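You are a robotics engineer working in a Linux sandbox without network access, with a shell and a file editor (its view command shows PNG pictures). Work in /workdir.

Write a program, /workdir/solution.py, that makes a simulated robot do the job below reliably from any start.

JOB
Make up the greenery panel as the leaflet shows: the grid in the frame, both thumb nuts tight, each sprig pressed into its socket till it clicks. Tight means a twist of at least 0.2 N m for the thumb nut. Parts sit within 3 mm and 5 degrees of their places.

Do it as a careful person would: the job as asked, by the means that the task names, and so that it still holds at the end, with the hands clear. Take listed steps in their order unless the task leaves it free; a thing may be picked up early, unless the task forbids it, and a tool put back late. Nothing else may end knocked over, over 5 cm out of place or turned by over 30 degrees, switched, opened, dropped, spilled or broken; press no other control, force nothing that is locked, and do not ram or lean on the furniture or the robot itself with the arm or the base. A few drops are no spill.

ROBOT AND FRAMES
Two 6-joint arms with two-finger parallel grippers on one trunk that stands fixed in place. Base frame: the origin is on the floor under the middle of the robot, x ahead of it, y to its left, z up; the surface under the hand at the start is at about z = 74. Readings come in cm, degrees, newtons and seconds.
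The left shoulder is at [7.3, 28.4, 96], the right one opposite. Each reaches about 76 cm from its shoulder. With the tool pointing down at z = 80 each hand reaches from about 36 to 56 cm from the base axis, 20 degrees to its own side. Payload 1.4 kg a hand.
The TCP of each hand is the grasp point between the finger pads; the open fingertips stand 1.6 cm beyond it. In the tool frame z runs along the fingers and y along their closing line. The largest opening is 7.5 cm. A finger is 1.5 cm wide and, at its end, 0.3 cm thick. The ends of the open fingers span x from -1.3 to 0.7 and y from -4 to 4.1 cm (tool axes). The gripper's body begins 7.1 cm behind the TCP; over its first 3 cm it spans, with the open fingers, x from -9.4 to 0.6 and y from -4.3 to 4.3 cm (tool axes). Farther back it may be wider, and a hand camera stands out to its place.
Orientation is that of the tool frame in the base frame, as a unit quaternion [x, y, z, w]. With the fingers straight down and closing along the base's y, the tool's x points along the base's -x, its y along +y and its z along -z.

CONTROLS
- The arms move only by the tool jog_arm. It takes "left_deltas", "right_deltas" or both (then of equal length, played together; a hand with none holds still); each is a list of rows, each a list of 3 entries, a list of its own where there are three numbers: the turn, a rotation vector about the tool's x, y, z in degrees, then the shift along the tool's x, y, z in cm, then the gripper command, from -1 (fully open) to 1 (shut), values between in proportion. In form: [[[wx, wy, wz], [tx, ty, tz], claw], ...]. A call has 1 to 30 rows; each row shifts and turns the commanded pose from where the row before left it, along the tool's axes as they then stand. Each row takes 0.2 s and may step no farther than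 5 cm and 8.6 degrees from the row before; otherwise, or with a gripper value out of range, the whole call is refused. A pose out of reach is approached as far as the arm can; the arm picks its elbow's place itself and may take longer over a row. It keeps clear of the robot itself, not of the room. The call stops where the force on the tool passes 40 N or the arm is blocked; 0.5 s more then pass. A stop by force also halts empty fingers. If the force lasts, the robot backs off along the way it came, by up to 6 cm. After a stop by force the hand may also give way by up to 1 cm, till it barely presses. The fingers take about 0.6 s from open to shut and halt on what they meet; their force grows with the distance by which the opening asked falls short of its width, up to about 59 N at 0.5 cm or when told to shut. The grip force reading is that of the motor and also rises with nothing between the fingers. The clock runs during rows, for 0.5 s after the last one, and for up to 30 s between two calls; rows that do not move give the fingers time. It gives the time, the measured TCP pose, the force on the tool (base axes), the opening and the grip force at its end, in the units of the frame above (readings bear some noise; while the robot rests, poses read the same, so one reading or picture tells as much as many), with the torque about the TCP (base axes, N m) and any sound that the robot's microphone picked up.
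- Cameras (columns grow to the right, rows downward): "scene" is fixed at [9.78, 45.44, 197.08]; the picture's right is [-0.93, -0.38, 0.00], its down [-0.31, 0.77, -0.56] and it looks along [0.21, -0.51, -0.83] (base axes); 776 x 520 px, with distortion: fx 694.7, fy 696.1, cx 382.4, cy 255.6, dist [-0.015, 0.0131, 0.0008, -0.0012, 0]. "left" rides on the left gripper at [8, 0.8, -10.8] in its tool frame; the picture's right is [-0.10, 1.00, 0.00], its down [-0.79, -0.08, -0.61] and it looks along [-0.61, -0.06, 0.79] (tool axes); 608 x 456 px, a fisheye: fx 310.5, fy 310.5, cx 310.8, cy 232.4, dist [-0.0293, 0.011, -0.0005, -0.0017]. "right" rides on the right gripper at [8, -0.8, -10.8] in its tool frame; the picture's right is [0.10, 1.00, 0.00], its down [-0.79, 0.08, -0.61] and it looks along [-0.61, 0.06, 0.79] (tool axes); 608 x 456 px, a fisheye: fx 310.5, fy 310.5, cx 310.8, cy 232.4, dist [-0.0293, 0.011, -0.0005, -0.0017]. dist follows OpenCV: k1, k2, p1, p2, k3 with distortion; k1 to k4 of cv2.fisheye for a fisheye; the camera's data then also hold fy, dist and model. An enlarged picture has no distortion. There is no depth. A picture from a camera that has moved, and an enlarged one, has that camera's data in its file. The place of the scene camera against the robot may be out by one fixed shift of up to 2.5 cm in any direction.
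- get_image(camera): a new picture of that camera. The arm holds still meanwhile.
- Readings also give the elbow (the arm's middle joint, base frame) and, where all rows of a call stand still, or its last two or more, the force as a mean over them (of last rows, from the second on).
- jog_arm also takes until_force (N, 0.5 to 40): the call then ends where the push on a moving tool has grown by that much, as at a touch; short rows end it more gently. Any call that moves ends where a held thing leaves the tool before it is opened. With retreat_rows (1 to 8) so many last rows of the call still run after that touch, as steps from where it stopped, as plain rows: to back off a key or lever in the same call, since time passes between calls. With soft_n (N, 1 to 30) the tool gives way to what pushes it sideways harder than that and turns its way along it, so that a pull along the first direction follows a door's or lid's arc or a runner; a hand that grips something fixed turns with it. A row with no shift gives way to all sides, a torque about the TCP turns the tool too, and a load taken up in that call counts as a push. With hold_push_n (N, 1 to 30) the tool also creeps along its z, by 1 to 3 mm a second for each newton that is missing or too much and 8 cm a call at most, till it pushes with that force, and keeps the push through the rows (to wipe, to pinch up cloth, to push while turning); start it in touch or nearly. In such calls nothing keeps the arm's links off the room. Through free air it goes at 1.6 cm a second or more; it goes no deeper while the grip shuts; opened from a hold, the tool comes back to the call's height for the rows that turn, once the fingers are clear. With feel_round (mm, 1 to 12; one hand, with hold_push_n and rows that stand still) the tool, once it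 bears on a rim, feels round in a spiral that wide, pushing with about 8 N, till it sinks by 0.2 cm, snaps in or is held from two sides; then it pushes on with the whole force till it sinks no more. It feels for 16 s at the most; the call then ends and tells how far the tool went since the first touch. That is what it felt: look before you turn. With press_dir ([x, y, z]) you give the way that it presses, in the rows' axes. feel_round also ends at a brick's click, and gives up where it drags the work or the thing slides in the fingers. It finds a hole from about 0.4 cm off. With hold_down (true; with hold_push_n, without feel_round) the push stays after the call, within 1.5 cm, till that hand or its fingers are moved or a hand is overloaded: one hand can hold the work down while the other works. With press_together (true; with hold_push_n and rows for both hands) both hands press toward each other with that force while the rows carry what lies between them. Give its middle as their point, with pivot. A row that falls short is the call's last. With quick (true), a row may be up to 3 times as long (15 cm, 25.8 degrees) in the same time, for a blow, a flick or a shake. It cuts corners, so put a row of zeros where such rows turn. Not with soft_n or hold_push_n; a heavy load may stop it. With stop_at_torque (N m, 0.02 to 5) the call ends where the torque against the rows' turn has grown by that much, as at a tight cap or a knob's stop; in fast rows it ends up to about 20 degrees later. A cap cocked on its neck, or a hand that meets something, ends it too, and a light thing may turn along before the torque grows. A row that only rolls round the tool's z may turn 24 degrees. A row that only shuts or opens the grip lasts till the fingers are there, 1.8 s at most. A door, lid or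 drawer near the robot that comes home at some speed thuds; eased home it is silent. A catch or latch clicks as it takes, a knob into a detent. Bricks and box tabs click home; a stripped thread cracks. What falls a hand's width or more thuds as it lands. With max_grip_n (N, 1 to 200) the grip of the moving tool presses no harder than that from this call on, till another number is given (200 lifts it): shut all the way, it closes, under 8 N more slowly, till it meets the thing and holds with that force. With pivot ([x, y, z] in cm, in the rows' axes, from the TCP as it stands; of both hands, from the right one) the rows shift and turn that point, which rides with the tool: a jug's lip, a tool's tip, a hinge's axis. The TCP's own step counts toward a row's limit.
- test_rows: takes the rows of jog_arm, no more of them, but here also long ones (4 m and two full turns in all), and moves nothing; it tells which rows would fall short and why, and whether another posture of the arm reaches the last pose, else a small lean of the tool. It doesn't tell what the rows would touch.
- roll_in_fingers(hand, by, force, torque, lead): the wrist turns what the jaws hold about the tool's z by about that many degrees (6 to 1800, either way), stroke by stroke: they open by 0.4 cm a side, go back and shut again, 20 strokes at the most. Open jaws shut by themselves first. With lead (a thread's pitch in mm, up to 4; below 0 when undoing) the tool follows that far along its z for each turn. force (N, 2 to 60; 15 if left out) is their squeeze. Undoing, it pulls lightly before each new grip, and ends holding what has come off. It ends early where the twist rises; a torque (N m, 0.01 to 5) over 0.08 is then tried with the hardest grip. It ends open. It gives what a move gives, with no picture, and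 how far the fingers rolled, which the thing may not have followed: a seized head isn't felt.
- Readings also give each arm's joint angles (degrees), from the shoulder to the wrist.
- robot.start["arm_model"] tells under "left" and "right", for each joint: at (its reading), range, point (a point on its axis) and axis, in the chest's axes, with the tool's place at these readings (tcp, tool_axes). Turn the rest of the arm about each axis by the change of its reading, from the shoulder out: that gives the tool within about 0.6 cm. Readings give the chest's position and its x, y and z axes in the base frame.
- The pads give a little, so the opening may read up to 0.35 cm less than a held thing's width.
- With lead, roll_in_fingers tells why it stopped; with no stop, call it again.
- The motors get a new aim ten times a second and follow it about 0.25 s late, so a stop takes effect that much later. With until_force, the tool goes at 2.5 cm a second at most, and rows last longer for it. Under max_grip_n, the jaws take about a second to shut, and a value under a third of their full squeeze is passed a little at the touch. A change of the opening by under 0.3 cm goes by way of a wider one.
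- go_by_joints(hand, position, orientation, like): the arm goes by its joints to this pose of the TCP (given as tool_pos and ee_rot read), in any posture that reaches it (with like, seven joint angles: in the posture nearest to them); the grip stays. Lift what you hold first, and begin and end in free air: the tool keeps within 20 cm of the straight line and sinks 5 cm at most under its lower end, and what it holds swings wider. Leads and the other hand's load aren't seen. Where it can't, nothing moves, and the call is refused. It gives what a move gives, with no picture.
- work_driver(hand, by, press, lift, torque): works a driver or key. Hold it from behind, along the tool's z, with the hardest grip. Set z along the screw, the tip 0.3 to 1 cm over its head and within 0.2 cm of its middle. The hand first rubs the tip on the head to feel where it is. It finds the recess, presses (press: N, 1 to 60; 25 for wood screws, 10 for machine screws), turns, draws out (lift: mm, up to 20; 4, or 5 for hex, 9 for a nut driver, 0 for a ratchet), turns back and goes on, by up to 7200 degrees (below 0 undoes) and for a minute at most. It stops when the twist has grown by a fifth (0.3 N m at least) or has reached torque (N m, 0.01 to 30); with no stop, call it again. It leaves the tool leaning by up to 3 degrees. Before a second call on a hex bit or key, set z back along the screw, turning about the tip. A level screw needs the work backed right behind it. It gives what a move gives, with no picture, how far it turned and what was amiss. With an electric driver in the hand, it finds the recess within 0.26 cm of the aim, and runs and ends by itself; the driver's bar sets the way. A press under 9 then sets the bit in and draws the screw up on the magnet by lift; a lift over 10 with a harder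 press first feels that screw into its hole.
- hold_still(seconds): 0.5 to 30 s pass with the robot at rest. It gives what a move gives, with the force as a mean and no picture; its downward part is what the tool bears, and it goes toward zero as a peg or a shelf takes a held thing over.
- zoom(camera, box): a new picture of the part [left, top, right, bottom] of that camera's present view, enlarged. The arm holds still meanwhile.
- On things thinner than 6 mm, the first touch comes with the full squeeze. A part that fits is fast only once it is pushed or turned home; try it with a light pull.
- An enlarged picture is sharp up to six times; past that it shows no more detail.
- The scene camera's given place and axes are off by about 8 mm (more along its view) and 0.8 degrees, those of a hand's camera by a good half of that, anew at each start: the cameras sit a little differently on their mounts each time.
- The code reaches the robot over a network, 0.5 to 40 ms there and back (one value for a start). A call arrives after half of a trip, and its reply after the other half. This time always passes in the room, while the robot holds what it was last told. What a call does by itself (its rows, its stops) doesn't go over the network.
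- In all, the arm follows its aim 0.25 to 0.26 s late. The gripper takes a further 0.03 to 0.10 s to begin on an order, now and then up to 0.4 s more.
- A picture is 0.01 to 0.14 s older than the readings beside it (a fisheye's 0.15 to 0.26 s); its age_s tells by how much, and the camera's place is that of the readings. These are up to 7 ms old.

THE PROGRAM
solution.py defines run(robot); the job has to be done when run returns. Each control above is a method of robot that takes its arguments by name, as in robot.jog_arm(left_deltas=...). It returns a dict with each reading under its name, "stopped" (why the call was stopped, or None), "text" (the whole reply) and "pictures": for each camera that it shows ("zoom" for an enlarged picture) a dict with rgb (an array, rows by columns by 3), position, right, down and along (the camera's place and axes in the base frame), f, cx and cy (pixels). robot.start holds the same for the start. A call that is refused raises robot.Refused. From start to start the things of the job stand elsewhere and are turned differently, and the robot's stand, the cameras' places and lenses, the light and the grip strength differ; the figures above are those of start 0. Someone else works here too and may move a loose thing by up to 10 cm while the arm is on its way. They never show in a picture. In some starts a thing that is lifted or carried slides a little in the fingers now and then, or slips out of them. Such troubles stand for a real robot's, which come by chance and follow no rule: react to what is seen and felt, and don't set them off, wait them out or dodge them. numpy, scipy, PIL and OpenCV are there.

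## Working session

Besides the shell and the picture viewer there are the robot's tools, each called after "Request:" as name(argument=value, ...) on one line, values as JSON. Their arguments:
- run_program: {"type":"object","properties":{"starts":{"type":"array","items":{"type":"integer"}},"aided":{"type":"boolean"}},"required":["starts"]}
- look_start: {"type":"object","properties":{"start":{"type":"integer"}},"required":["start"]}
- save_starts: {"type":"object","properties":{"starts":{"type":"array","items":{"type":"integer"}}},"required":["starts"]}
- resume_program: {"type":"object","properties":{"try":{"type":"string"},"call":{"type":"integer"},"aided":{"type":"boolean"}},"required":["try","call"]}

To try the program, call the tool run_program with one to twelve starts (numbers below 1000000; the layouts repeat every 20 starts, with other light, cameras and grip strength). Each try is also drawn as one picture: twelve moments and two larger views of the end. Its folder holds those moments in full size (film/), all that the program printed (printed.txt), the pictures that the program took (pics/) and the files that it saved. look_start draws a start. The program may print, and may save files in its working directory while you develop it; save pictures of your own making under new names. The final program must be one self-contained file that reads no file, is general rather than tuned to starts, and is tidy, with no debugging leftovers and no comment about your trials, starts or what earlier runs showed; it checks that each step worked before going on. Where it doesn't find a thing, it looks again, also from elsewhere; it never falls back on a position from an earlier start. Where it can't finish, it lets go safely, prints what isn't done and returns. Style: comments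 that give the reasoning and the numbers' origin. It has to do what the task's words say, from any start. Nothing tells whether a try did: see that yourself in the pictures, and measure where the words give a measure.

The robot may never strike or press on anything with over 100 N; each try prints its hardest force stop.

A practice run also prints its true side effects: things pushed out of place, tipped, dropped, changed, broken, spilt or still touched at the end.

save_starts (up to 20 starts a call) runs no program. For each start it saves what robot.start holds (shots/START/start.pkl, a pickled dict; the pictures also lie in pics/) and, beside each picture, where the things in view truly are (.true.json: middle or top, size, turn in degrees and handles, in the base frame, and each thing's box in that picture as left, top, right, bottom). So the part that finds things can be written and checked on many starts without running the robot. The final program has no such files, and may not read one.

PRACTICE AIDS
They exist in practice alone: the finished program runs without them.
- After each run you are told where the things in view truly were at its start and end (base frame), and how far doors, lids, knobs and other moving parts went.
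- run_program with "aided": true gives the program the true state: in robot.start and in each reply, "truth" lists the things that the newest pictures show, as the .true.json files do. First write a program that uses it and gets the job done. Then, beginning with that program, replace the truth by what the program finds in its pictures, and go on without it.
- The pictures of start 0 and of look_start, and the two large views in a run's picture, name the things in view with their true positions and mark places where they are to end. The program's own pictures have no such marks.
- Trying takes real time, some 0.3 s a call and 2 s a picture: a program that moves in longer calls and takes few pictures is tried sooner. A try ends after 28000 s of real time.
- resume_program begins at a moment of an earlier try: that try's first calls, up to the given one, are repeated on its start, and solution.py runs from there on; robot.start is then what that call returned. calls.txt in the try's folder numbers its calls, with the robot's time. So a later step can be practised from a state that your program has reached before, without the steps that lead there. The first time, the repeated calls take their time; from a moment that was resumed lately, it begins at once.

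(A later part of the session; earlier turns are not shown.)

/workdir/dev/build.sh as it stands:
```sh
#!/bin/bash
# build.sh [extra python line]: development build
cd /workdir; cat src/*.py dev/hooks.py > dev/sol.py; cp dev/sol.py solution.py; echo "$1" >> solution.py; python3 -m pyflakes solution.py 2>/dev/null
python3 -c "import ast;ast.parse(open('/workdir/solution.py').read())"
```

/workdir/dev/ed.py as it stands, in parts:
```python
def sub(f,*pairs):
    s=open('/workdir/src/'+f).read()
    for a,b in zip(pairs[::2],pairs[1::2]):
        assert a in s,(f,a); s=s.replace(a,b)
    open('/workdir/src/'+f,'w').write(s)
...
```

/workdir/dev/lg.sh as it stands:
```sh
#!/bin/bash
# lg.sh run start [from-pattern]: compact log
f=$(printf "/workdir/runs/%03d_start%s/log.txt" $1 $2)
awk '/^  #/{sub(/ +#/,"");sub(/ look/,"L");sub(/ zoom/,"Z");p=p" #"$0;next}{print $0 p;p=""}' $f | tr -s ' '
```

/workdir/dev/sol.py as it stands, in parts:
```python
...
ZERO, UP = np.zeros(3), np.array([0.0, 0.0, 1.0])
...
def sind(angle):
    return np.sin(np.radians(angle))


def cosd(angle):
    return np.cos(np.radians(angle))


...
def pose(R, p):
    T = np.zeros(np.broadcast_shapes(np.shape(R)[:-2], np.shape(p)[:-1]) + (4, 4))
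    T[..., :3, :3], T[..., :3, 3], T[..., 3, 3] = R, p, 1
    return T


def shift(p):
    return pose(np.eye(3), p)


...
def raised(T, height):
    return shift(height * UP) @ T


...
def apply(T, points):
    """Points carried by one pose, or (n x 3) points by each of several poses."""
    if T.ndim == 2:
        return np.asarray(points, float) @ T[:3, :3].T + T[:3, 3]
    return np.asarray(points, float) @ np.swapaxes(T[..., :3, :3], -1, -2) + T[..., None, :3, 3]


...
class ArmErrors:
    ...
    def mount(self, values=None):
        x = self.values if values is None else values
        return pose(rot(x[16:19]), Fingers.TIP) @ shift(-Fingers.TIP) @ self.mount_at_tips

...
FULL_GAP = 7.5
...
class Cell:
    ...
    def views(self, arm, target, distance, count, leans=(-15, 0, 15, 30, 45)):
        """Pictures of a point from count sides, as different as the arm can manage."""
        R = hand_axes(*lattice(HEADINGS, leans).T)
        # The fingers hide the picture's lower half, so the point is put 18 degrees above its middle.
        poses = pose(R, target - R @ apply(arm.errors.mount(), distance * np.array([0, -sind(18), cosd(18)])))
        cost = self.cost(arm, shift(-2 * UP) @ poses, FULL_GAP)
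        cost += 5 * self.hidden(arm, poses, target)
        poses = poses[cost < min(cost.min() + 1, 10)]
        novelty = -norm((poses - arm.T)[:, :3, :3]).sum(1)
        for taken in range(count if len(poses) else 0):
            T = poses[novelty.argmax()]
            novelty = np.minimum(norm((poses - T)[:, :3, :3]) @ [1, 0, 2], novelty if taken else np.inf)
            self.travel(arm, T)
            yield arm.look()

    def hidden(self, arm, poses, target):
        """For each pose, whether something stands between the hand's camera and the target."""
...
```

```bash
cd /workdir/dev && cat ed.py; cat > e8.py <<'E'
from ed import *
sub('80_cell', '''        # The fingers hide the picture's lower half, so the point is put 18 degrees above its middle.
        poses = pose(R, target - R @ apply(arm.errors.mount(), distance * np.array([0, -sind(18), cosd(18)])))
        cost = self.cost(arm, shift(-2 * UP) @ poses, FULL_GAP)
        cost += 5 * self.hidden(arm, poses, target)
        poses = poses[cost < min(cost.min() + 1, 10)]
''', '''        for away in distance * np.array([1, 1.25, 1.5]):     # from farther off, a far point has more sides in reach
            # The fingers hide the picture's lower half, so the point is put 18 degrees above its middle.
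            poses = pose(R, target - R @ apply(arm.errors.mount(), away * np.array([0, -sind(18), cosd(18)])))
            cost = self.cost(arm, raised(poses, -2), FULL_GAP) + 5 * self.hidden(arm, poses, target)
            poses = poses[cost < min(cost.min() + 1, 10)]
            if len(poses) >= 6:
                break
''')
E
python3 e8.py; cd ..; dev/build.sh "STEP_CALLS=400"
```

```text
def sub(f,*pairs):
    s=open('/workdir/src/'+f).read()
    for a,b in zip(pairs[::2],pairs[1::2]):
        assert a in s,(f,a); s=s.replace(a,b)
    open('/workdir/src/'+f,'w').write(s)
def between(f,a,b,new):
    s=open('/workdir/src/'+f).read(); i=s.index(a); j=s.index(b,i) if b else len(s)
    open('/workdir/src/'+f,'w').write(s[:i]+new+s[j:])
Traceback (most recent call last):
  File "/workdir/dev/e8.py", line 2, in <module>
    sub('80_cell', '''        # The fingers hide the picture's lower half, so the point is put 18 degrees above its middle.
    ~~~^^^^^^^^^^^^^^^^^^^^^^^^^^^^^^^^^^^^^^^^^^^^^^^^^^^^^^^^^^^^^^^^^^^^^^^^^^^^^^^^^^^^^^^^^^^^^^^^^^^^^^^^^^^^^^^^^^^^
            poses = pose(R, target - R @ apply(arm.errors.mount(), distance * np.array([0, -sind(18), cosd(18)])))
            ^^^^^^^^^^^^^^^^^^^^^^^^^^^^^^^^^^^^^^^^^^^^^^^^^^^^^^^^^^^^^^^^^^^^^^^^^^^^^^^^^^^^^^^^^^^^^^^^^^^^^^
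    ...<9 lines>...
                    break
                    ^^^^^
    ''')
    ^^^^
  File "/workdir/dev/ed.py", line 2, in sub
    s=open('/workdir/src/'+f).read()
      ~~~~^^^^^^^^^^^^^^^^^^^
FileNotFoundError: [Errno 2] No such file or directory: '/workdir/src/80_cell'
```

```bash
cd /workdir/dev && sed -i "s/'80_cell'/'80_cell.py'/" e8.py && python3 e8.py; cd ..; dev/build.sh "STEP_CALLS=400"; grep -c "farther off" solution.py
```

```text
1
```

Request:
run_program(starts=[59,40,41,42,43,44])

```text
start 59: the program ran to its end; ended at 1762 s after 1255 calls; force stops 0; side effects: none; picture: runs/029_start59/film.png
truly, at the start (base frame, cm): lattice grid middle [22.1, 48.7, 74.9], turned 40.0 degrees; thumb nut middle [23.7, 3.9, 75.0], turned 178.0 degrees; thumb nut middle [55.9, -18.3, 75.0], turned -75.0 degrees; boxwood sprig middle [51.9, -13.6, 77.1], turned -45.0 degrees; purple flower sprig middle [54.9, -1.3, 77.1], turned -45.0 degrees; yellow grass sprig middle [35.6, -11.2, 76.7], turned 52.0 degrees; boxwood sprig middle [66.6, -8.5, 76.7], turned 122.0 degrees; yellow grass sprig middle [59.5, -5.9, 77.1], turned -45.0 degrees; white flower sprig middle [74.2, 13.3, 76.7], turned 89.0 degrees; yellow grass sprig middle [40.3, -2.0, 76.7], turned 33.0 degrees; boxwood sprig middle [41.6, -16.1, 76.7], turned -74.0 degrees; yellow grass sprig middle [61.4, -14.2, 76.7], turned 33.0 degrees; purple flower sprig middle [32.2, -0.3, 76.7], turned 176.0 degrees; boxwood sprig middle [73.3, -2.0, 76.7], turned 32.0 degrees; wall frame middle [40.4, 15.0, 75.3], turned -45.0 degrees; leaflet middle [58.3, 38.5, 87.3], turned -38.0 degrees
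truly, at the end (base frame, cm): lattice grid middle [40.4, 15.0, 75.8], turned -45.0 degrees; thumb nut middle [32.5, 23.0, 76.7], turned -84.0 degrees; thumb nut middle [48.2, 7.0, 76.7], turned -10.0 degrees; boxwood sprig middle [29.0, 18.1, 78.3], turned 75.0 degrees; purple flower sprig middle [38.6, 8.4, 78.3], turned -55.0 degrees; yellow grass sprig middle [47.0, 16.7, 78.3], turned 152.0 degrees; boxwood sprig middle [51.8, 11.9, 78.3], turned -20.0 degrees; yellow grass sprig middle [33.8, 13.2, 78.3], turned 24.0 degrees; white flower sprig middle [40.4, 15.0, 78.3], turned 128.0 degrees; yellow grass sprig middle [45.2, 10.1, 78.3], turned -127.0 degrees; boxwood sprig middle [37.4, 26.4, 78.3], turned -33.0 degrees; yellow grass sprig middle [35.6, 19.8, 78.3], turned 142.0 degrees; purple flower sprig middle [42.2, 21.5, 78.3], turned -5.0 degrees; boxwood sprig middle [43.4, 3.6, 78.3], turned -36.0 degrees; leaflet middle [58.3, 38.5, 87.3], turned -38.0 degrees; wall frame middle [40.4, 15.0, 75.3], turned -45.0 degrees
truly, parts that move: brown box lid flap turns from 90 (shut) to 0 (open) degrees: 0 at the start, 0 to 0 on the way, 0 at the end; brown box left lid wing turns from 90 (shut) to 0 (open) degrees: 0 at the start, 0 to 0 on the way, 0 at the end
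boxwood sprig 2: the boxwood sprig does not click
boxwood sprig 4: the boxwood sprig does not click
The panel is made up.

start 40: the program ran to its end; ended at 1250 s after 827 calls; force stops 0; side effects: none; picture: runs/029_start40/film.png
truly, at the start (base frame, cm): lattice grid middle [33.5, 7.9, 74.9], turned 166.0 degrees; thumb nut middle [52.9, -20.1, 75.0], turned -101.0 degrees; thumb nut middle [45.5, -8.5, 75.0], turned -46.0 degrees; boxwood sprig middle [19.4, -61.2, 76.7], turned 84.0 degrees; purple flower sprig middle [40.7, -46.0, 76.0], turned -112.0 degrees; yellow grass sprig middle [23.2, -24.3, 76.7], turned 147.0 degrees; boxwood sprig middle [43.3, -56.3, 77.1], turned -90.0 degrees; yellow grass sprig middle [43.1, -63.9, 76.7], turned 93.0 degrees; white flower sprig middle [17.7, -51.4, 76.7], turned -16.0 degrees; yellow grass sprig middle [55.3, -51.9, 76.7], turned 165.0 degrees; boxwood sprig middle [22.5, -35.9, 76.7], turned 11.0 degrees; yellow grass sprig middle [27.8, -68.4, 76.8], turned 0.0 degrees; purple flower sprig middle [55.0, -61.3, 76.7], turned 136.0 degrees; boxwood sprig middle [53.0, -42.7, 76.7], turned -97.0 degrees; purple tier middle [25.7, -75.0, 76.5], turned -90.0 degrees; sprig holder middle [35.2, -53.0, 74.8], turned -90.0 degrees
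truly, at the end (base frame, cm): lattice grid middle [39.1, -27.9, 75.8], turned 90.0 degrees; thumb nut middle [39.1, -16.7, 76.7], turned -68.0 degrees; thumb nut middle [39.1, -39.1, 76.7], turned -23.0 degrees; boxwood sprig middle [44.9, -38.1, 78.3], turned -117.0 degrees; purple flower sprig middle [33.2, -31.3, 78.3], turned -137.0 degrees; yellow grass sprig middle [39.1, -21.1, 78.3], turned 28.0 degrees; boxwood sprig middle [33.1, -38.1, 78.3], turned 80.0 degrees; yellow grass sprig middle [39.1, -34.7, 78.3], turned 142.0 degrees; white flower sprig middle [39.1, -27.9, 78.3], turned 74.0 degrees; yellow grass sprig middle [33.2, -24.5, 78.3], turned -175.0 degrees; boxwood sprig middle [33.3, -17.7, 78.3], turned 70.0 degrees; yellow grass sprig middle [45.0, -31.3, 78.3], turned -84.0 degrees; purple flower sprig middle [45.0, -24.5, 78.3], turned -105.0 degrees; boxwood sprig middle [45.1, -17.7, 78.3], turned -27.0 degrees; brown box right back ear middle [21.5, 46.0, 74.1], turned to 0.0 degrees (shut 90.0, open 0.0); brown box right lid wing middle [22.5, 34.9, 74.1], turned to 0.0 degrees (shut 90.0, open 0.0)
truly, parts that move: brown box lid flap turns from 90 (shut) to 0 (open) degrees: 0 at the start, 0 to 0 on the way, 0 at the end; brown box lid turns from 90 (shut) to 0 (open) degrees: 0 at the start, 0 to 0 on the way, 0 at the end; brown box right back ear turns from 90 (shut) to 0 (open) degrees: 0 at the start, 0 to 0 on the way, 0 at the end; brown box right lid wing turns from 90 (shut) to 0 (open) degrees: 0 at the start, 0 to 0 on the way, 0 at the end
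The panel is made up.

start 41: the program ran to its end; ended at 1518 s after 1134 calls; force stops 0; side effects: none; picture: runs/029_start41/film.png
truly, at the start (base frame, cm): lattice grid middle [36.9, 7.1, 74.9], turned -143.0 degrees; thumb nut middle [21.0, -45.9, 75.0], turned 174.0 degrees; thumb nut middle [57.3, -31.0, 75.0], turned -90.0 degrees; boxwood sprig middle [34.5, -58.0, 76.7], turned -152.0 degrees; purple flower sprig middle [36.0, -43.3, 76.8], turned -135.0 degrees; yellow grass sprig middle [26.7, -44.7, 77.1], turned -90.0 degrees; boxwood sprig middle [58.2, -58.5, 76.7], turned 65.0 degrees; yellow grass sprig middle [42.9, -51.3, 77.1], turned -90.0 degrees; white flower sprig middle [25.8, -20.1, 76.7], turned 79.0 degrees; yellow grass sprig middle [64.7, -45.8, 76.7], turned -45.0 degrees; boxwood sprig middle [26.7, -51.3, 77.1], turned -90.0 degrees; yellow grass sprig middle [27.1, -28.3, 76.7], turned -141.0 degrees; purple flower sprig middle [49.4, -59.2, 76.7], turned 111.0 degrees; boxwood sprig middle [55.8, -42.7, 76.7], turned 60.0 degrees; sprig holder middle [40.2, -48.0, 74.8], turned -90.0 degrees; wall frame middle [44.2, -23.0, 75.3], turned -90.0 degrees
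truly, at the end (base frame, cm): lattice grid middle [44.1, -23.1, 75.8], turned 89.0 degrees; thumb nut middle [44.3, -11.9, 76.7], turned 161.0 degrees; thumb nut middle [44.1, -34.3, 76.7], turned -147.0 degrees; boxwood sprig middle [38.1, -33.2, 78.3], turned -153.0 degrees; purple flower sprig middle [38.2, -26.4, 78.3], turned -97.0 degrees; yellow grass sprig middle [50.0, -26.5, 78.3], turned 40.0 degrees; boxwood sprig middle [38.3, -12.8, 78.3], turned 86.0 degrees; yellow grass sprig middle [38.2, -19.6, 78.3], turned 0.0 degrees; white flower sprig middle [44.1, -23.1, 78.3], turned -2.0 degrees; yellow grass sprig middle [44.0, -29.9, 78.3], turned 44.0 degrees; boxwood sprig middle [49.9, -33.3, 78.3], turned 40.0 degrees; yellow grass sprig middle [44.2, -16.3, 78.3], turned -8.0 degrees; purple flower sprig middle [50.0, -19.7, 78.3], turned -159.0 degrees; boxwood sprig middle [50.1, -12.9, 78.3], turned 31.0 degrees; brown box right lid wing middle [27.5, 39.9, 74.1], turned to 0.0 degrees (shut 90.0, open 0.0); brown box right back ear middle [26.5, 51.0, 74.1], turned to 0.0 degrees (shut 90.0, open 0.0)
truly, parts that move: brown box lid flap turns from 90 (shut) to 0 (open) degrees: 0 at the start, 0 to 0 on the way, 0 at the end; brown box right lid wing turns from 90 (shut) to 0 (open) degrees: 0 at the start, 0 to 0 on the way, 0 at the end; brown box lid turns from 90 (shut) to 0 (open) degrees: 0 at the start, 0 to 0 on the way, 0 at the end; brown box back wall turns from 90 (shut) to 0 (open) degrees: -0 at the start, -0 to -0 on the way, -0 at the end; brown box right back ear turns from 90 (shut) to 0 (open) degrees: 0 at the start, 0 to 0 on the way, 0 at the end; brown box left lid wing turns from 90 (shut) to 0 (open) degrees: 0 at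 the start, 0 to 0 on the way, 0 at the end
boxwood sprig 2: a boxwood sprig could not be gripped
boxwood sprig 4: a boxwood sprig is out of reach
boxwood sprig 4: a boxwood sprig could not be gripped
The panel is made up.

start 42: the program ran to its end; ended at 1302 s after 917 calls; force stops 0; side effects: none; picture: runs/029_start42/film.png
truly, at the start (base frame, cm): lattice grid middle [47.6, 14.5, 74.9], turned 4.0 degrees; thumb nut middle [25.6, -16.8, 75.0], turned 49.0 degrees; thumb nut middle [26.8, -30.5, 75.0], turned 127.0 degrees; boxwood sprig middle [34.9, -57.5, 76.7], turned 102.0 degrees; purple flower sprig middle [25.1, -59.4, 76.7], turned -110.0 degrees; yellow grass sprig middle [30.7, -23.5, 76.7], turned -174.0 degrees; boxwood sprig middle [58.2, -38.5, 76.7], turned -91.0 degrees; yellow grass sprig middle [22.5, -44.6, 76.7], turned -154.0 degrees; white flower sprig middle [36.4, -42.0, 76.7], turned 114.0 degrees; yellow grass sprig middle [57.6, -46.4, 76.7], turned -77.0 degrees; boxwood sprig middle [26.7, -51.3, 77.1], turned -90.0 degrees; yellow grass sprig middle [23.6, -36.6, 76.7], turned 12.0 degrees; purple flower sprig middle [47.9, -58.7, 76.7], turned 26.0 degrees; boxwood sprig middle [59.7, -52.9, 76.7], turned -4.0 degrees; wall frame middle [44.2, -23.0, 75.3], turned -90.0 degrees; sprig holder middle [40.2, -48.0, 74.8], turned -90.0 degrees
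truly, at the end (base frame, cm): lattice grid middle [44.2, -22.9, 75.8], turned -90.0 degrees; thumb nut middle [44.1, -34.2, 76.7], turned 75.0 degrees; thumb nut middle [44.2, -11.8, 76.7], turned -143.0 degrees; boxwood sprig middle [50.2, -12.7, 78.3], turned -128.0 degrees; purple flower sprig middle [38.3, -26.2, 78.3], turned 101.0 degrees; yellow grass sprig middle [44.2, -29.7, 78.3], turned -104.0 degrees; boxwood sprig middle [50.0, -33.1, 78.3], turned -41.0 degrees; yellow grass sprig middle [44.3, -16.1, 78.3], turned 36.0 degrees; white flower sprig middle [44.2, -22.9, 78.3], turned -5.0 degrees; yellow grass sprig middle [38.3, -19.4, 78.3], turned -126.0 degrees; boxwood sprig middle [38.2, -33.0, 78.3], turned 100.0 degrees; yellow grass sprig middle [50.1, -26.3, 78.3], turned 112.0 degrees; purple flower sprig middle [50.1, -19.5, 78.3], turned 135.0 degrees; boxwood sprig middle [38.4, -12.6, 78.3], turned 26.0 degrees; brown box right lid wing middle [27.5, 39.9, 74.1], turned to 0.0 degrees (shut 90.0, open 0.0); brown box right back ear middle [26.5, 51.0, 74.1], turned to 0.0 degrees (shut 90.0, open 0.0)
truly, parts that move: brown box lid flap turns from 90 (shut) to 0 (open) degrees: 0 at the start, 0 to 0 on the way, 0 at the end; brown box right lid wing turns from 90 (shut) to 0 (open) degrees: 0 at the start, 0 to 0 on the way, 0 at the end; brown box lid turns from 90 (shut) to 0 (open) degrees: 0 at the start, 0 to 0 on the way, 0 at the end; brown box left lid wing turns from 90 (shut) to 0 (open) degrees: 0 at the start, 0 to 0 on the way, 0 at the end; brown box back wall turns from 90 (shut) to 0 (open) degrees: -0 at the start, -0 to -0 on the way, -0 at the end; brown box right back ear turns from 90 (shut) to 0 (open) degrees: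 0 at the start, 0 to 0 on the way, 0 at the end
The panel is made up.

start 43: the program ran to its end; ended at 1394 s after 998 calls; force stops 0; side effects: none; picture: runs/029_start43/film.png
truly, at the start (base frame, cm): lattice grid middle [47.7, 7.2, 74.9], turned 1.0 degrees; thumb nut middle [39.6, -9.7, 75.0], turned -117.0 degrees; thumb nut middle [28.8, -33.5, 75.0], turned -34.0 degrees; boxwood sprig middle [44.2, -64.9, 76.7], turned -80.0 degrees; purple flower sprig middle [37.6, -46.9, 76.2], turned 36.0 degrees; yellow grass sprig middle [30.8, -47.0, 76.7], turned -117.0 degrees; boxwood sprig middle [29.7, -39.6, 76.7], turned 114.0 degrees; yellow grass sprig middle [62.5, -63.4, 76.7], turned 127.0 degrees; white flower sprig middle [34.8, -20.9, 76.7], turned -107.0 degrees; yellow grass sprig middle [70.1, -54.7, 76.7], turned -46.0 degrees; boxwood sprig middle [30.0, -27.8, 76.7], turned 99.0 degrees; yellow grass sprig middle [42.5, -56.3, 77.1], turned -90.0 degrees; purple flower sprig middle [37.7, -63.3, 76.7], turned 95.0 degrees; boxwood sprig middle [28.7, -62.3, 76.7], turned -160.0 degrees; purple tier middle [35.7, -75.0, 76.5], turned -90.0 degrees; sprig holder middle [45.2, -53.0, 74.8], turned -90.0 degrees
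truly, at the end (base frame, cm): lattice grid middle [49.2, -28.1, 75.8], turned -90.0 degrees; thumb nut middle [49.1, -16.9, 76.7], turned -48.0 degrees; thumb nut middle [49.2, -39.3, 76.7], turned -9.0 degrees; boxwood sprig middle [43.4, -38.3, 78.3], turned 69.0 degrees; purple flower sprig middle [43.3, -31.5, 78.3], turned -107.0 degrees; yellow grass sprig middle [55.1, -31.5, 78.3], turned 14.0 degrees; boxwood sprig middle [43.3, -17.9, 78.3], turned -166.0 degrees; yellow grass sprig middle [49.2, -21.3, 78.3], turned 128.0 degrees; white flower sprig middle [49.2, -28.1, 78.3], turned -86.0 degrees; yellow grass sprig middle [43.3, -24.7, 78.3], turned -62.0 degrees; boxwood sprig middle [55.1, -17.9, 78.3], turned 178.0 degrees; yellow grass sprig middle [49.3, -34.9, 78.3], turned 81.0 degrees; purple flower sprig middle [55.1, -24.7, 78.3], turned 175.0 degrees; boxwood sprig middle [55.2, -38.3, 78.3], turned -10.0 degrees; brown box right back ear middle [31.5, 46.0, 74.1], turned to 0.0 degrees (shut 90.0, open 0.0); brown box right lid wing middle [32.5, 34.9, 74.1], turned to 0.0 degrees (shut 90.0, open 0.0)
truly, parts that move: brown box lid flap turns from 90 (shut) to 0 (open) degrees: 0 at the start, 0 to 0 on the way, 0 at the end; brown box right lid wing turns from 90 (shut) to 0 (open) degrees: 0 at the start, 0 to 0 on the way, 0 at the end; brown box lid turns from 90 (shut) to 0 (open) degrees: 0 at the start, 0 to 0 on the way, 0 at the end; brown box right side turns from 90 (shut) to 0 (open) degrees: -0 at the start, -0 to -0 on the way, -0 at the end; brown box right back ear turns from 90 (shut) to 0 (open) degrees: 0 at the start, 0 to 0 on the way, 0 at the end
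yellow sprig 4: the yellow sprig does not click
purple sprig 1: the right hand did not get to its place
purple sprig 2: the purple sprig does not click
The panel is made up.

start 44: the program ran to its end; ended at 1145 s after 772 calls; force stops 0; side effects: none; picture: runs/029_start44/film.png
truly, at the start (base frame, cm): lattice grid middle [47.8, 20.0, 74.9], turned -2.0 degrees; thumb nut middle [27.7, 4.4, 75.0], turned -120.0 degrees; thumb nut middle [28.7, -15.1, 75.0], turned 155.0 degrees; boxwood sprig middle [32.1, -36.3, 77.1], turned -90.0 degrees; purple flower sprig middle [42.9, -29.7, 77.1], turned -90.0 degrees; yellow grass sprig middle [24.3, -38.0, 76.7], turned -32.0 degrees; boxwood sprig middle [48.3, -36.3, 77.1], turned -90.0 degrees; yellow grass sprig middle [31.9, -26.4, 76.7], turned 3.0 degrees; white flower sprig middle [23.5, -23.0, 76.7], turned -16.0 degrees; yellow grass sprig middle [57.0, -36.0, 76.7], turned 29.0 degrees; boxwood sprig middle [34.7, -45.3, 76.7], turned 178.0 degrees; yellow grass sprig middle [37.5, -36.3, 77.1], turned -90.0 degrees; purple flower sprig middle [46.5, -43.8, 76.7], turned -71.0 degrees; boxwood sprig middle [48.3, -29.7, 77.1], turned -90.0 degrees; sprig holder middle [40.2, -33.0, 74.8], turned -90.0 degrees; wall frame middle [44.2, -8.0, 75.3], turned -90.0 degrees
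truly, at the end (base frame, cm): lattice grid middle [44.2, -8.0, 75.8], turned 90.0 degrees; thumb nut middle [44.3, 3.2, 76.7], turned -45.0 degrees; thumb nut middle [44.2, -19.2, 76.7], turned -110.0 degrees; boxwood sprig middle [38.3, -18.2, 78.3], turned 90.0 degrees; purple flower sprig middle [38.3, -11.4, 78.3], turned -80.0 degrees; yellow grass sprig middle [38.3, -4.6, 78.3], turned -92.0 degrees; boxwood sprig middle [38.4, 2.2, 78.3], turned 10.0 degrees; yellow grass sprig middle [44.3, -1.2, 78.3], turned 122.0 degrees; white flower sprig middle [44.2, -8.0, 78.3], turned -55.0 degrees; yellow grass sprig middle [50.1, -11.4, 78.3], turned 89.0 degrees; boxwood sprig middle [50.2, 2.2, 78.3], turned -13.0 degrees; yellow grass sprig middle [44.2, -14.8, 78.3], turned -50.0 degrees; purple flower sprig middle [50.1, -4.6, 78.3], turned 19.0 degrees; boxwood sprig middle [50.1, -18.2, 78.3], turned 10.0 degrees; purple tier middle [30.7, -55.0, 76.5], turned -90.0 degrees; brown box right lid wing middle [27.5, 54.9, 74.1], turned to 0.0 degrees (shut 90.0, open 0.0)
truly, parts that move: brown box lid flap turns from 90 (shut) to 0 (open) degrees: 0 at the start, 0 to 0 on the way, 0 at the end; brown box right lid wing turns from 90 (shut) to 0 (open) degrees: 0 at the start, 0 to 0 on the way, 0 at the end
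The panel is made up.
```

```bash
cd /workdir; dev/lg.sh 29 59 | sed -n '/== boxwood sprig 2/,/== boxwood sprig 3/p;/== boxwood sprig 4/,$p' | cut -c1-170
```

```text
== boxwood sprig 2 1365.2 1320.5
stem 1.05 1.05 [0. 0. 1.] #941L #942Z #945L #946Z
located boxwood sprig [66.41 -8. 77.71] [0. 0. 1.] 0.86
plan 2.29 right [ 0.67 -0.26 0.69]
take 0.9 [-0.01 0.18 -0. ] #950Z
take 0.77 [-0.04 0.04 -0.04] #954Z
gap 4.37 [-0.42 0.12 0.17]
 inhand 31 0.5 [ 0. 0. -0.05 0. -0.09] #957Z
 instem 40 0.93 [-1.9 -2.93 0. 0.03 -0.01 0.1 ]
 inhand 34 0.52 [0. 0. 0.1 0. 0.07] #960Z
 instem 29 0.67 [-0.85 -1.91 0. 0.03 0. 0.06]
 socket 46 0.6 [-0.12 -0.05 -0.01]
 sunk [ 0.24 0.2 -0.77] [5.2, 4.3, -0.1]
 press [ 0.13 0.15 -0.57] [-3.7, -4.5, 16.2] 
TROUBLE the boxwood sprig does not click
lay 16.12 [24.45 8.95 76.39] [ 0.64 -0.53 0.56]
== boxwood sprig 2 1375.5 1444.7
stem 0.05 1.03 [ 0.78 -0.07 0.62] #1010L #1011Z #1014L #1015Z
stem fit 60 0.81 [ 0.83 -0.06 0.55] [ 0.02 -0.02 0.03]
stem -0.05 1.33 [ 0.83 -0.07 0.56] #1018L #1019Z #1022L #1023Z
stem fit 103 0.85 [ 0.83 -0.06 0.56] [0.03 0.03 0.04]
located boxwood sprig [25.06 11.01 76.25] [ 0.83 -0.06 0.56] 0.85
plan 4.36 left [0.76 0.26 0.59]
take 0.94 [-0.06 0.08 0.01] #1027Z
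take 0.93 [-0.01 0. 0.02] #1029Z
gap 4.4 [-0.36 0.05 0.25]
 inhand 50 0.78 [ 0. 0. -0. -0. -0.06] #1033Z
 instem 42 0.89 [-0.37 -0.09 0. 0.01 -0.02 -0. ]
 inhand 48 0.76 [ 0. 0. 0.04 -0. -0.03] #1036Z
 instem 33 0.7 [-0.07 -0.37 0. 0.01 -0. 0.01]
 socket 46 0.61 [ 0.02 -0.27 0.02]
 sunk [-0.05 0.02 -0.83] [-0.8, 0.1, 0.0]
 press [0.02 0.03 0.01] [-2.0, 1.4, 1.0] heard: snap
checkpoint 2 call 1051
== boxwood sprig 3 1510.5 1454.2
== boxwood sprig 4 1521.1 1568.2
stem 1.03 1.03 [0. 0. 1.] #1096L #1097Z #1100L #1101Z
located boxwood sprig [72.67 -1.53 77.98] [0. 0. 1.] 0.88
plan 8.99 right [0.75 0.5 0.43]
take 0.89 [ 0.16 -0.3 -0.13] #1105Z
take 0.88 [ 0.02 -0.01 -0.11] #1111Z
gap 4.26 [-0.38 0.02 0.24]
 inhand 56 0.89 [ 0. 0. 0.08 -0. 0.04] #1115Z
 instem 14 0.29 [ 0.31 -0.27 0. -0.01 0.01 0. ]
 OTHER 38 0.78 5.84
 inhand 39 0.62 [0. 0. 0.19 0. 0.12] #1118Z
 instem 34 0.72 [ 3.33 -0.6 0. -0.02 0.03 0.13]
 socket 63 0.64 [-0.03 0.16 0. ]
 sunk [-0.08 -0.02 -0.69] [-1.6, -4.2, 2.7]
 press [ 0.04 -0.01 -0.13] [-4.5, -5.1, 11.7] 
TROUBLE the boxwood sprig does not click
lay 14.46 [22.55 7.86 76.39] [ 0.14 -0.82 0.56]
 NOTE 1148 right hand out of reach, approached as far as the arm can: row 21 (row 21: joint 4 at its end (1 is at the shoulder); short by 0.5 cm and 3.0 degrees)
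SHORT [22.41 8.23 77.47] [30.19 6.94 81.28] [ 59.41 64.02 46.01 80.7 110. 52.65] [ 58.82 45.94 89.69 49.89 84.8 104.32]
== boxwood sprig 4 1521.1 1633.7
MOVED [28.38 3.39 77.85] [21.38 3.39 76.55] #1157L #1158Z #1161L #1162Z
plan 0.51 right [ 0.59 -0. 0.81]
stem -0.38 0.53 [-0.57 -0.48 0.67] #1165L #1166Z #1169L #1170Z
stem fit 48 0.89 [-0.74 -0.37 0.55] [ 0.03 0.03 -0. ]
stem -0.45 0.8 [-0.74 -0.37 0.56] #1174L #1175Z #1178L #1179Z
stem fit 78 0.73 [-0.78 -0.35 0.51] [-0. 0.02 0.07]
located boxwood sprig [21.5 3.65 76.35] [-0.78 -0.35 0.51] 0.73
plan 8.47 right [-0.91 -0. 0.41]
take 0.95 [-0.09 -0.11 -0.01] #1183Z
take 0.56 [0.02 0.08 0.03] #1186Z
gap 4.2 [-0.35 0.03 0.15]
 inhand 66 0.85 [ 0. 0. 0.08 0. -0.01] #1191Z
 instem 0 0.0 [0. 0. 0. 0. 0. 0.]
 OTHER 9 1.0 28.92
lay 15.55 [ 51.45 -28.14 76.39] [-0.14 -0.82 0.56]
stem -0.35 0.55 [-0.29 -0.28 0.91] #1210L #1211Z #1214L #1215Z
stem fit 41 0.84 [-0.34 -0.43 0.84] [-0.08 -0.05 0.04]
stem -0.45 1.3 [-0.22 -0.8 0.56] #1218L #1219Z #1222L #1223Z
stem fit 67 0.54 [-0.24 -0.8 0.54] [ 0.01 0.02 -0.08]
located boxwood sprig [ 50.94 -28.19 76.01] [-0.24 -0.8 0.54] 0.54
plan 0.0 right [ 0.47 -0. 0.88]
take 0.85 [-0.02 0.09 0.01] #1227Z
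take 0.8 [-0.15 0.04 0.01] #1230Z
gap 4.09 [-0.27 -0.02 0.2 ]
 inhand 55 0.86 [ 0. 0. 0.03 0. -0.06] #1233Z
 instem 36 0.97 [1.83 2.08 0. 0.01 0.04 0. ]
 inhand 51 0.84 [ 0. 0. -0.02 0. -0.11] #1237Z
 instem 32 0.86 [ 0.72 -0.01 0. -0.03 -0. -0.03]
 socket 73 0.83 [-0.26 0.03 -0.01]
 sunk [ 0.06 0.07 -0.74] [2.3, 1.8, 0.3]
 press [ 0.01 0.03 -0.07] [1.0, -0.7, 1.1] heard: snap
checkpoint 0 call 1253
== drawing back 1521.1 1755.3
```

```bash
cd /workdir && dev/lg.sh 29 43 | sed -n '/== yellow sprig 4/,/== boxwood sprig 1/p' | cut -c1-200
```

```text
== yellow sprig 4 22.5 782.9
stem 0.83 0.83 [0. 0. 1.] #488L #489Z #492L #493Z
located yellow sprig [ 69.06 -56.28 77.92] [0. 0. 1.] 0.69
plan 2.59 right [ 0.79 -0. 0.62]
take 0.58 [-0.01 0.08 -0.03] #497Z
take 0.46 [-0.06 -0.11 -0.05] #499Z
gap 4.15 [-0.12 -0.1 0.24]
 inhand 26 0.51 [ 0. 0. -0.02 0. 0.02] #503Z
 instem 45 1.0 [-1.11 -1.79 0. 0. -0.01 -0.02]
 inhand 21 0.41 [ 0. 0. -0.07 -0. -0.02] #506Z
 instem 40 0.89 [ 0.33 -0.03 0. 0.01 -0.02 -0.06]
 socket 68 0.93 [-0.14 -0.06 -0.01]
 sunk [ 0.01 0.06 -0.23] [-3.6, -3.8, 10.5]
 inhand 28 0.57 [ 0. 0. -0.07 -0. -0. ] #517Z
 instem 35 0.78 [ 0.94 0.51 0. 0. -0.01 -0.04]
 socket 35 0.36 [-0.01 0.21 0.01]
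 RIM [-0.01 -0.1 -0.22] [-0.23 -0.56 -0.05]
 sunk [ 0.06 -0.05 -0.72] [0.6, 1.2, 0.9]
 press [ 0.07 -0.02 -0.57] [-0.9, 0.6, 8.4] 
TROUBLE the yellow sprig does not click
lay 10.46 [34.4 1.76 76.39] [-0.41 0.72 0.56]
== yellow sprig 4 22.5 848.1
stem -0.05 0.53 [-0.47 0.63 0.62] #554L #555Z #558L #559Z
stem fit 39 0.91 [-0.49 0.7 0.52] [ 0.03 0.03 -0.01]
stem -0.55 1.02 [-0.47 0.63 0.62] #562L #563Z #566L #567Z
stem fit 67 0.64 [-0.46 0.7 0.55] [ 0.06 0.01 -0.03]
located yellow sprig [34.41 1.4 76.22] [-0.46 0.7 0.55] 0.64
plan 0.0 right [ 0.47 -0. 0.88]
take 0.6 [-0.15 0.08 0.01] #571Z
take 0.58 [-0.02 0.05 0.01] #573Z
gap 4.1 [-0.32 0.04 0.29]
 inhand 35 0.56 [ 0. 0. -0.03 0. -0.04] #576Z
 instem 29 0.88 [-1.58 -1.15 0. 0.02 -0.05 0. ]
 inhand 26 0.42 [0. 0. 0.16 0. 0.08] #580Z
 instem 29 0.88 [ 1.63 0.74 0. 0.01 0.01 -0. ]
 socket 71 0.72 [-0.2 -0.17 -0. ]
 sunk [-0.01 0.06 -0.79] [-0.8, 0.6, 1.1]
 press [-0.04 0.03 0.13] [-0.9, 2.3, 0.8] heard: snap
checkpoint 6 call 595
== purple sprig 1 22.5 908.7
stem -0.25 0.53 [-0.6 0.62 0.5 ] #599L #600Z #603L #604Z
stem fit 46 0.9 [-0.63 0.74 0.24] [ 0.03 -0.04 -0. ]
stem -0.75 0.98 [-0.56 0.83 -0.03] #607L #608Z #611L #612Z
stem fit 82 0.48 [-0.58 0.81 -0.09] [-0.01 0.02 -0.02]
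located purple sprig [ 36.25 -46.67 76.22] [-0.58 0.81 -0.09] 0.48
plan 9.17 right [-0.79 0.5 0.35]
take 0.89 [ 0.04 0.06 -0.02] #616Z
take 0.82 [ 0.01 0.17 -0.14] #618Z
gap 4.33 [-0.29 0.03 0.28]
 inhand 76 0.8 [ 0. 0. -0.12 -0. -0.01] #623Z
 instem 0 0.0 [0. 0. 0. 0. 0. 0.]
 OTHER 12 0.25 67.96
lay 10.65 [33. 0.09 76.39] [-0.78 0.28 0.56]
MOVED [32.86 0.18 76.23] [33.86 -3.32 76.55] #639L #640Z #643L #644Z
plan 0.0 right [ 0.47 -0. 0.88]
stem -0.45 0.8 [-0.58 -0.54 0.62] #647L #648Z #652L #653Z
stem fit 56 0.82 [-0.62 -0.54 0.56] [-0.01 -0.02 0.03]
stem -0.45 1.07 [-0.63 -0.54 0.56] #656L #657Z #660L #661Z
stem fit 62 0.59 [-0.63 -0.52 0.57] [-0.01 -0.05 0.01]
located purple sprig [33.77 -3.32 76.34] [-0.63 -0.52 0.57] 0.59
plan 7.53 right [-0.1 -0. 0.99]
take 0.93 [-0.08 -0.07 -0.08] #665Z
take 0.88 [-0.01 -0.06 -0.17] #667Z
gap 4.12 [-0.09 -0.01 0.31]
 inhand 66 0.82 [ 0. 0. -0.06 0. -0.08] #670Z
 instem 0 0.0 [0. 0. 0. 0. 0. 0.]
 OTHER 0 0.0 1.56
lay 10.42 [37. 2.09 76.39] [-0.78 0.28 0.56]
 NOTE 691 right hand out of reach, approached as far as the arm can: row 5 (row 5: the arm would meet the robot's body; short by 0.3 cm and 4.0 degrees) #689L #690Z
SHORT [35.74 2.49 82.82] [33.7 4.22 82.24] [ 64.55 37.96 92.26 40.23 132.01 80.55] [ 53.26 43.69 79.13 57.18 90. -86.74]
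 NOTE 693 right hand out of reach, approached as far as the arm can: row 1 (row 1: the arm would meet the robot's body; short by 1.0 cm and 0.0 degrees)
TROUBLE the right hand did not get to its place
== purple sprig 1 22.5 1030.9
stem 0.55 0.55 [0. 0. 1.] #696L #697Z #700L #701Z
located purple sprig [ 36.51 -64.07 77.87] [0. 0. 1.] 0.9
plan 0.0 right [ 0.47 -0. 0.88]
take 0.51 [ 0.1 0.08 -0.03] #705Z
take 0.36 [ 0.05 0.05 -0.03] #710Z
gap 4.17 [-0.25 -0.07 0.31]
 inhand 33 0.44 [0. 0. 0.1 0. 0.1] #715Z
 instem 22 0.76 [-5.82 -0.3 0. -0. -0.04 0.05]
 inhand 71 0.87 [ 0. 0. -0.18 0. -0.13] #718Z
 instem 31 0.94 [ 3.94 0.19 0. -0.03 0.01 -0.03]
 socket 66 0.67 [-0.22 -0.02 -0.01]
 sunk [ 0.04 0.03 -0.63] [-0.3, 0.8, 1.8]
 press [ 0.02 0. -0.08] [-2.1, -1.5, 6.1] heard: snap
checkpoint 5 call 738
== purple sprig 2 22.5 1082.2
stem -0.35 0.53 [-0.7 0.24 0.67] #742L #743Z #746L #747Z
stem fit 38 0.93 [-0.78 0.3 0.55] [-0.05 0.02 -0. ]
stem -0.85 0.92 [-0.73 0.31 0.62] #750L #751Z #755L #756Z
stem fit 45 0.8 [-0.54 -0.03 0.84] [-0.08 -0.09 -0.02]
located purple sprig [37.38 2.03 76.4 ] [-0.54 -0.03 0.84] 0.8
plan 0.5 right [ 0.34 -0. 0.94]
take 0.91 [-0.1 0.02 -0.09] #760Z
take 0.85 [ 0.01 -0.01 0. ] #763Z
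gap 4.4 [-0.39 -0.06 0.27]
 inhand 75 0.84 [ 0. 0. 0.02 0. -0. ] #766Z
 instem 0 0.0 [0. 0. 0. 0. 0. 0.]
 OTHER 8 0.89 13.3
 inhand 78 0.88 [ 0. 0. -0. 0. 0.] #769Z
 instem 0 0.0 [0. 0. 0. 0. 0. 0.]
 OTHER 8 0.89 27.7
 socket 64 0.65 [-0.15 0.05 -0. ]
 sunk [-0.06 0.03 -0.76] [-0.3, -0.1, 0.0]
 press [ 0.04 -0.12 -0.57] [-0.1, -1.5, 5.1] 
TROUBLE the purple sprig does not click
lay 12.68 [37.6 0.24 76.39] [ 0.41 -0.72 0.56]
== purple sprig 2 22.5 1155.3
stem -0.45 0.56 [ 0.71 -0.34 0.62] #805L #806Z #809L #810Z
stem fit 52 0.93 [ 0.76 -0.4 0.51] [-0.03 0.04 -0.01]
stem -0.66 1.35 [ 0.77 -0.4 0.5 ] #813L #814Z #817L #818Z
stem fit 114 0.83 [ 0.75 -0.39 0.53] [-0.02 0.02 0.08]
located purple sprig [37.5 0.22 76.22] [ 0.75 -0.39 0.53] 0.83
plan 0.0 right [ 0.47 -0. 0.88]
take 0.85 [ 0.01 -0.1 0. ] #822Z
take 0.76 [-0.07 0.11 0.01] #824Z
gap 4.1 [-0.31 -0.02 0.19]
 inhand 59 0.84 [ 0. 0. -0.01 0. -0.02] #828Z
 instem 30 0.86 [ 1.1 0.39 0. -0.04 0.02 0. ]
 inhand 57 0.81 [ 0. 0. -0.02 0. -0.03] #831Z
 instem 28 0.8 [ 0.02 0.04 0. -0.01 0.01 -0.02]
 socket 68 0.69 [-0.15 -0.17 0. ]
 sunk [-0.04 0.01 -0.68] [0.5, 0.8, 0.8]
 press [ 0.04 -0.01 0.02] [0.0, -1.1, 0.3] heard: snap
checkpoint 4 call 844
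== boxwood sprig 1 22.5 1207.3
```

```bash
cd /workdir && dev/lg.sh 29 41 | sed -n '/== boxwood sprig 2/,$p' | cut -c1-170
```

```text
== boxwood sprig 2 22.5 957.8
stem 0.2 0.23 [-0.47 0.44 0.77] #653L #654Z #657L #658Z
located boxwood sprig [ 35.86 -57.39 77.92] [0. 0. 1.] 0.96
plan 0.0 right [ 0.47 -0. 0.88]
take 0.0 [0. 0. 0.] #662Z
MOVED [ 35.86 -57.39 77.92] [ 47.36 -54.39 77.85] #666L #667Z #671L #672Z
plan 0.0 right [ 0.47 -0. 0.88]
MOVED [ 47.36 -54.39 77.85] [ 50.86 -57.89 76.55] #675L #676Z #680L #681Z
plan 0.0 right [ 0.47 -0. 0.88]
MOVED [ 50.86 -57.89 76.55] [ 52.86 -60.89 77.85] #684L #685Z #688L #689Z
plan 0.0 right [ 0.47 -0. 0.88]
MOVED [ 52.86 -60.89 77.85] [ 56.36 -61.39 76.55] #692L #693Z #696L #697Z
plan 3.11 right [0.45 0.26 0.85]
stem -0.55 0.3 [-0.27 0.03 0.96] #700L #701Z #704L #705Z
stem fit 9 0.6 [-0.73 0.05 0.68] [-0.01 -0.02 0.01]
stem -1.45 0.17 [-0.74 -0.03 0.67] #708L #709Z #712L #713Z
stem fit 39 0.25 [-0.76 0.35 -0.55] [ 0.08 -0.06 0.06]
located boxwood sprig [ 58.17 -62.95 76.35] [-0.74 -0.03 0.67] 0.3
plan 8.74 right [ 0.47 -0. 0.88]
MOVED [ 58.17 -62.95 76.35] [ 60.67 -63.45 77.85] #716L #717Z #720L #721Z
plan 0.0 right [ 0.47 -0. 0.88]
MOVED [ 60.67 -63.45 77.85] [ 63.67 -65.45 76.55] #724L #725Z #728L #729Z
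plan 8.51 right [0.33 0.26 0.91]
TROUBLE a boxwood sprig could not be gripped
== boxwood sprig 2 22.5 1052.0
stem -0.25 0.19 [-0.42 0.41 0.81] #732L #733Z #736L #737Z
located boxwood sprig [ 27.94 -50.83 78.28] [0. 0. 1.] 0.92
plan 0.0 right [ 0.47 -0. 0.88]
take 0.97 [0.07 0. 0. ] #742Z
take 0.9 [ 0.07 0.1 -0.06] #744Z
gap 4.11 [-0.26 -0.05 0.23]
 inhand 53 0.85 [ 0. 0. -0.14 0. -0.19] #749Z
 instem 32 0.97 [-0.9 1.42 0. -0. -0.01 0.01]
 inhand 49 0.75 [ 0. 0. 0.01 0. -0.05] #753Z
 instem 32 0.97 [ 0.18 -0.07 0. -0. 0.01 -0.01]
 socket 66 0.67 [-0.03 0.07 -0. ]
 sunk [-0.04 0.01 -0.75] [-1.4, 0.9, 1.2]
 press [-0.01 0.02 0.12] [-1.3, -1.4, 0.9] heard: snap
checkpoint 2 call 767
== boxwood sprig 3 22.5 1101.8
stem 0.75 0.75 [0. 0. 1.] #771L #772Z #775L #776Z
located boxwood sprig [ 59.67 -57.25 77.88] [0. 0. 1.] 0.94
plan 0.5 right [ 0.59 -0. 0.81]
take 0.91 [-0.08 -0.07 0.01] #780Z
take 0.83 [-0.16 -0.01 -0.11] #782Z
gap 4.08 [-0.27 -0.01 0.21]
 inhand 48 0.86 [ 0. 0. -0.08 0. -0.15] #788Z
 instem 38 0.97 [-1.21 -2.09 0. 0.02 -0.01 0.05]
 inhand 41 0.73 [ 0. 0. 0.07 -0. -0.01] #791Z
 instem 38 0.97 [-0.3 -0.65 0. 0.01 -0.02 0.03]
 socket 74 0.81 [-0.01 -0.08 -0. ]
 sunk [-0.07 -0.01 -0.83] [-1.4, 0.3, 1.9]
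 press [-0.04 0.02 0.11] [-2.9, 1.0, 4.3] heard: snap
checkpoint 1 call 804
== boxwood sprig 4 22.5 1141.5
plan inf right [-0.43 0.5 -0.75] #808L #809Z #812L #813Z #820L #823L #826L #829L #832L #835L #838L #845L #848L #851L #854L #857L #860L #863L
MOVED [ 74.5 -61.5 77.85] [ 74. -59. 76.55] #866L #867Z #870L #871Z
plan 25.56 right [ 0.51 -0.5 0.7 ]
stem -0.65 0.41 [ 0.3 -0.57 -0.77] #874L #875Z #878L #879Z
stem fit 30 0.71 [ 0.31 -0.58 -0.75] [0.01 0.02 0.03]
stem -0.93 0.16 [ 0.3 -0.57 -0.77] #882L #883Z #886L #887Z
stem fit 28 0.39 [ 0.31 -0.57 -0.76] [-0. 0.02 0.05]
located boxwood sprig [ 74.98 -58.37 75.59] [ 0.3 -0.57 -0.77] 0.35
plan inf right [-0.43 0.5 -0.75]
TROUBLE a boxwood sprig is out of reach
== boxwood sprig 4 1189.8 1240.7
MOVED [ 74.98 -58.37 75.59] [ 70.98 -54.37 76.55] #890L #891Z #894L #895Z
plan 16.22 right [-0.65 0.26 -0.72]
MOVED [ 70.98 -54.37 76.55] [ 69.98 -52.37 76.55] #898L #899Z #902L #903Z
plan 15.72 right [-0.78 0.26 -0.57]
stem -0.39 0.42 [ 0.43 -0.54 -0.72] #906L #907Z #910L #911Z
stem fit 37 0.95 [ 0.33 -0.59 -0.74] [ 0.02 -0.06 0.02]
stem -0.69 0.45 [ 0.36 -0.53 -0.77] #914L #915Z #918L #919Z
stem fit 35 0.7 [ 0.34 -0.58 -0.74] [ 0.04 -0.04 0.05]
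located boxwood sprig [ 70.38 -51.76 75.89] [ 0.34 -0.58 -0.74] 0.7
plan 23.34 right [-0.58 0.5 -0.64]
take 0.0 [0. 0. 0.] #924Z
MOVED [ 70.38 -51.76 75.89] [ 65.88 -45.76 76.55] #928L #929Z #932L #933Z
plan 10.39 right [-0.1 -0. -0.99]
MOVED [ 65.88 -45.76 76.55] [ 64.38 -43.76 76.55] #936L #937Z #940L #941Z
plan 10.05 right [-0.79 0.5 -0.35]
MOVED [ 64.38 -43.76 76.55] [ 62.38 -40.26 77.85] #944L #945Z #948L #949Z
plan 8.72 right [ 0.67 -0. -0.74]
stem -0.1 0.41 [ 0.69 -0.07 -0.72] #952L #953Z #956L #957Z
stem fit 20 0.54 [ 0.68 -0.16 -0.72] [ 0.03 -0.05 -0.08]
stem -0.9 0.44 [ 0.27 -0.89 -0.37] #960L #961Z #964L #965Z
stem fit 23 0.28 [ 0.37 -0.8 -0.47] [ 0.01 -0.04 -0.08]
located boxwood sprig [ 62.38 -40.14 76.81] [ 0.27 -0.89 -0.37] 0.33
plan 8.63 right [ 0.91 -0. -0.41]
MOVED [ 62.38 -40.14 76.81] [ 59.38 -36.14 76.55] #968L #969Z #972L #973Z
plan 9.34 right [ 0.58 0.5 -0.64]
TROUBLE a boxwood sprig could not be gripped
== boxwood sprig 4 1189.8 1328.1
MOVED [ 59.38 -36.14 76.55] [ 58.38 -32.14 76.55] #976L #977Z #980L #981Z
plan 14.86 right [ 0.58 0.5 -0.64]
stem -0.24 0.24 [0.5 0.61 0.62] #984L #985Z #988L #989Z
located boxwood sprig [ 57.09 -30.49 77.48] [0. 0. 1.] 0.54
plan 2.05 right [ 0.47 -0. 0.88]
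take 0.1 [ 0.04 -0.11 0.01] #993Z
stem -0.05 0.46 [ 0.42 -0.49 -0.77] #997L #998Z #1001L #1002Z
stem fit 34 0.97 [ 0.42 -0.52 -0.74] [ 0. -0.03 -0.01]
stem -0.14 0.46 [ 0.43 -0.54 -0.72] #1005L #1006Z #1009L #1010Z
stem fit 36 0.86 [ 0.42 -0.54 -0.73] [-0. -0.04 -0.04]
located boxwood sprig [ 57.21 -31.62 76.1 ] [ 0.42 -0.54 -0.73] 0.86
plan 23.95 right [ 0.1 0.26 -0.96]
take 0.62 [-0.06 -0.15 0.01] #1014Z
take 0.42 [0.14 0.14 0.07] #1018Z
gap 4.39 [-0.21 0.08 0.55]
 inhand 49 0.58 [0. 0. 0.15 0. 0.04] #1023Z
 instem 17 1.0 [-3.17 -0.99 0. -0.01 -0. -0.03]
lay 24.26 [32. 1. 76.17] [-0.35 0.6 -0.72]
stem -0.14 0.48 [-0.61 0.78 -0.1 ] #1042L #1043Z #1047L #1048Z
stem fit 49 1.0 [-0.54 0.78 -0.32] [0.03 0.04 0.01]
stem -0.43 0.56 [-0.35 0.65 -0.67] #1051L #1052Z #1055L #1056Z
stem fit 71 0.76 [-0.35 0.61 -0.71] [ 0.04 0.04 -0.03]
located boxwood sprig [32.18 1. 75.96] [-0.35 0.61 -0.71] 0.76
plan 8.34 right [ 0.91 -0. -0.41]
take 0.92 [-0.13 -0.12 0.01] #1060Z
take 0.83 [0.01 0.05 0.02] #1065Z
gap 4.08 [-0.33 0.01 0.37]
 inhand 57 0.77 [ 0. 0. 0.02 0. -0.05] #1068Z
 instem 9 1.0 [-1.61 -0.75 0. -0.01 0.01 0. ]
lay 12.88 [31.31 7.26 76.17] [-0.7 0.59 0.41]
stem -0.2 0.54 [-0.05 0.4 0.91] #1088L #1089Z #1093L #1094Z
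stem fit 35 0.83 [-0.49 0.74 0.46] [ 0. -0.04 -0.04]
stem -0.23 1.12 [-0.41 0.62 0.67] #1097L #1098Z #1101L #1102Z
stem fit 90 0.7 [-0.46 0.69 0.56] [-0.09 0.06 -0.02]
located boxwood sprig [32.32 7.68 76.4 ] [-0.46 0.69 0.56] 0.7
plan 0.53 right [ 0.59 -0. 0.81]
take 0.93 [ 0.03 -0.14 -0. ] #1106Z
take 0.87 [ 0.17 -0.13 -0. ] #1108Z
gap 4.19 [-0.39 0.14 0.36]
 inhand 47 0.78 [ 0. 0. 0.01 -0. -0.05] #1115Z
 instem 39 0.95 [-0.1 1.24 0. -0.02 0.03 0. ]
 inhand 39 0.65 [ 0. 0. -0.03 -0. -0.06] #1118Z
 instem 36 0.88 [-1.09 -0.53 0. -0.01 -0.01 -0.02]
 socket 69 0.75 [-0.01 0.04 -0. ]
 sunk [-0. -0.02 -0.69] [-1.6, -1.8, 0.3]
 press [-0.04 -0.04 0.12] [-2.4, -2.5, 5.1] heard: snap
checkpoint 0 call 1132
== drawing back 1189.8 1510.7
```

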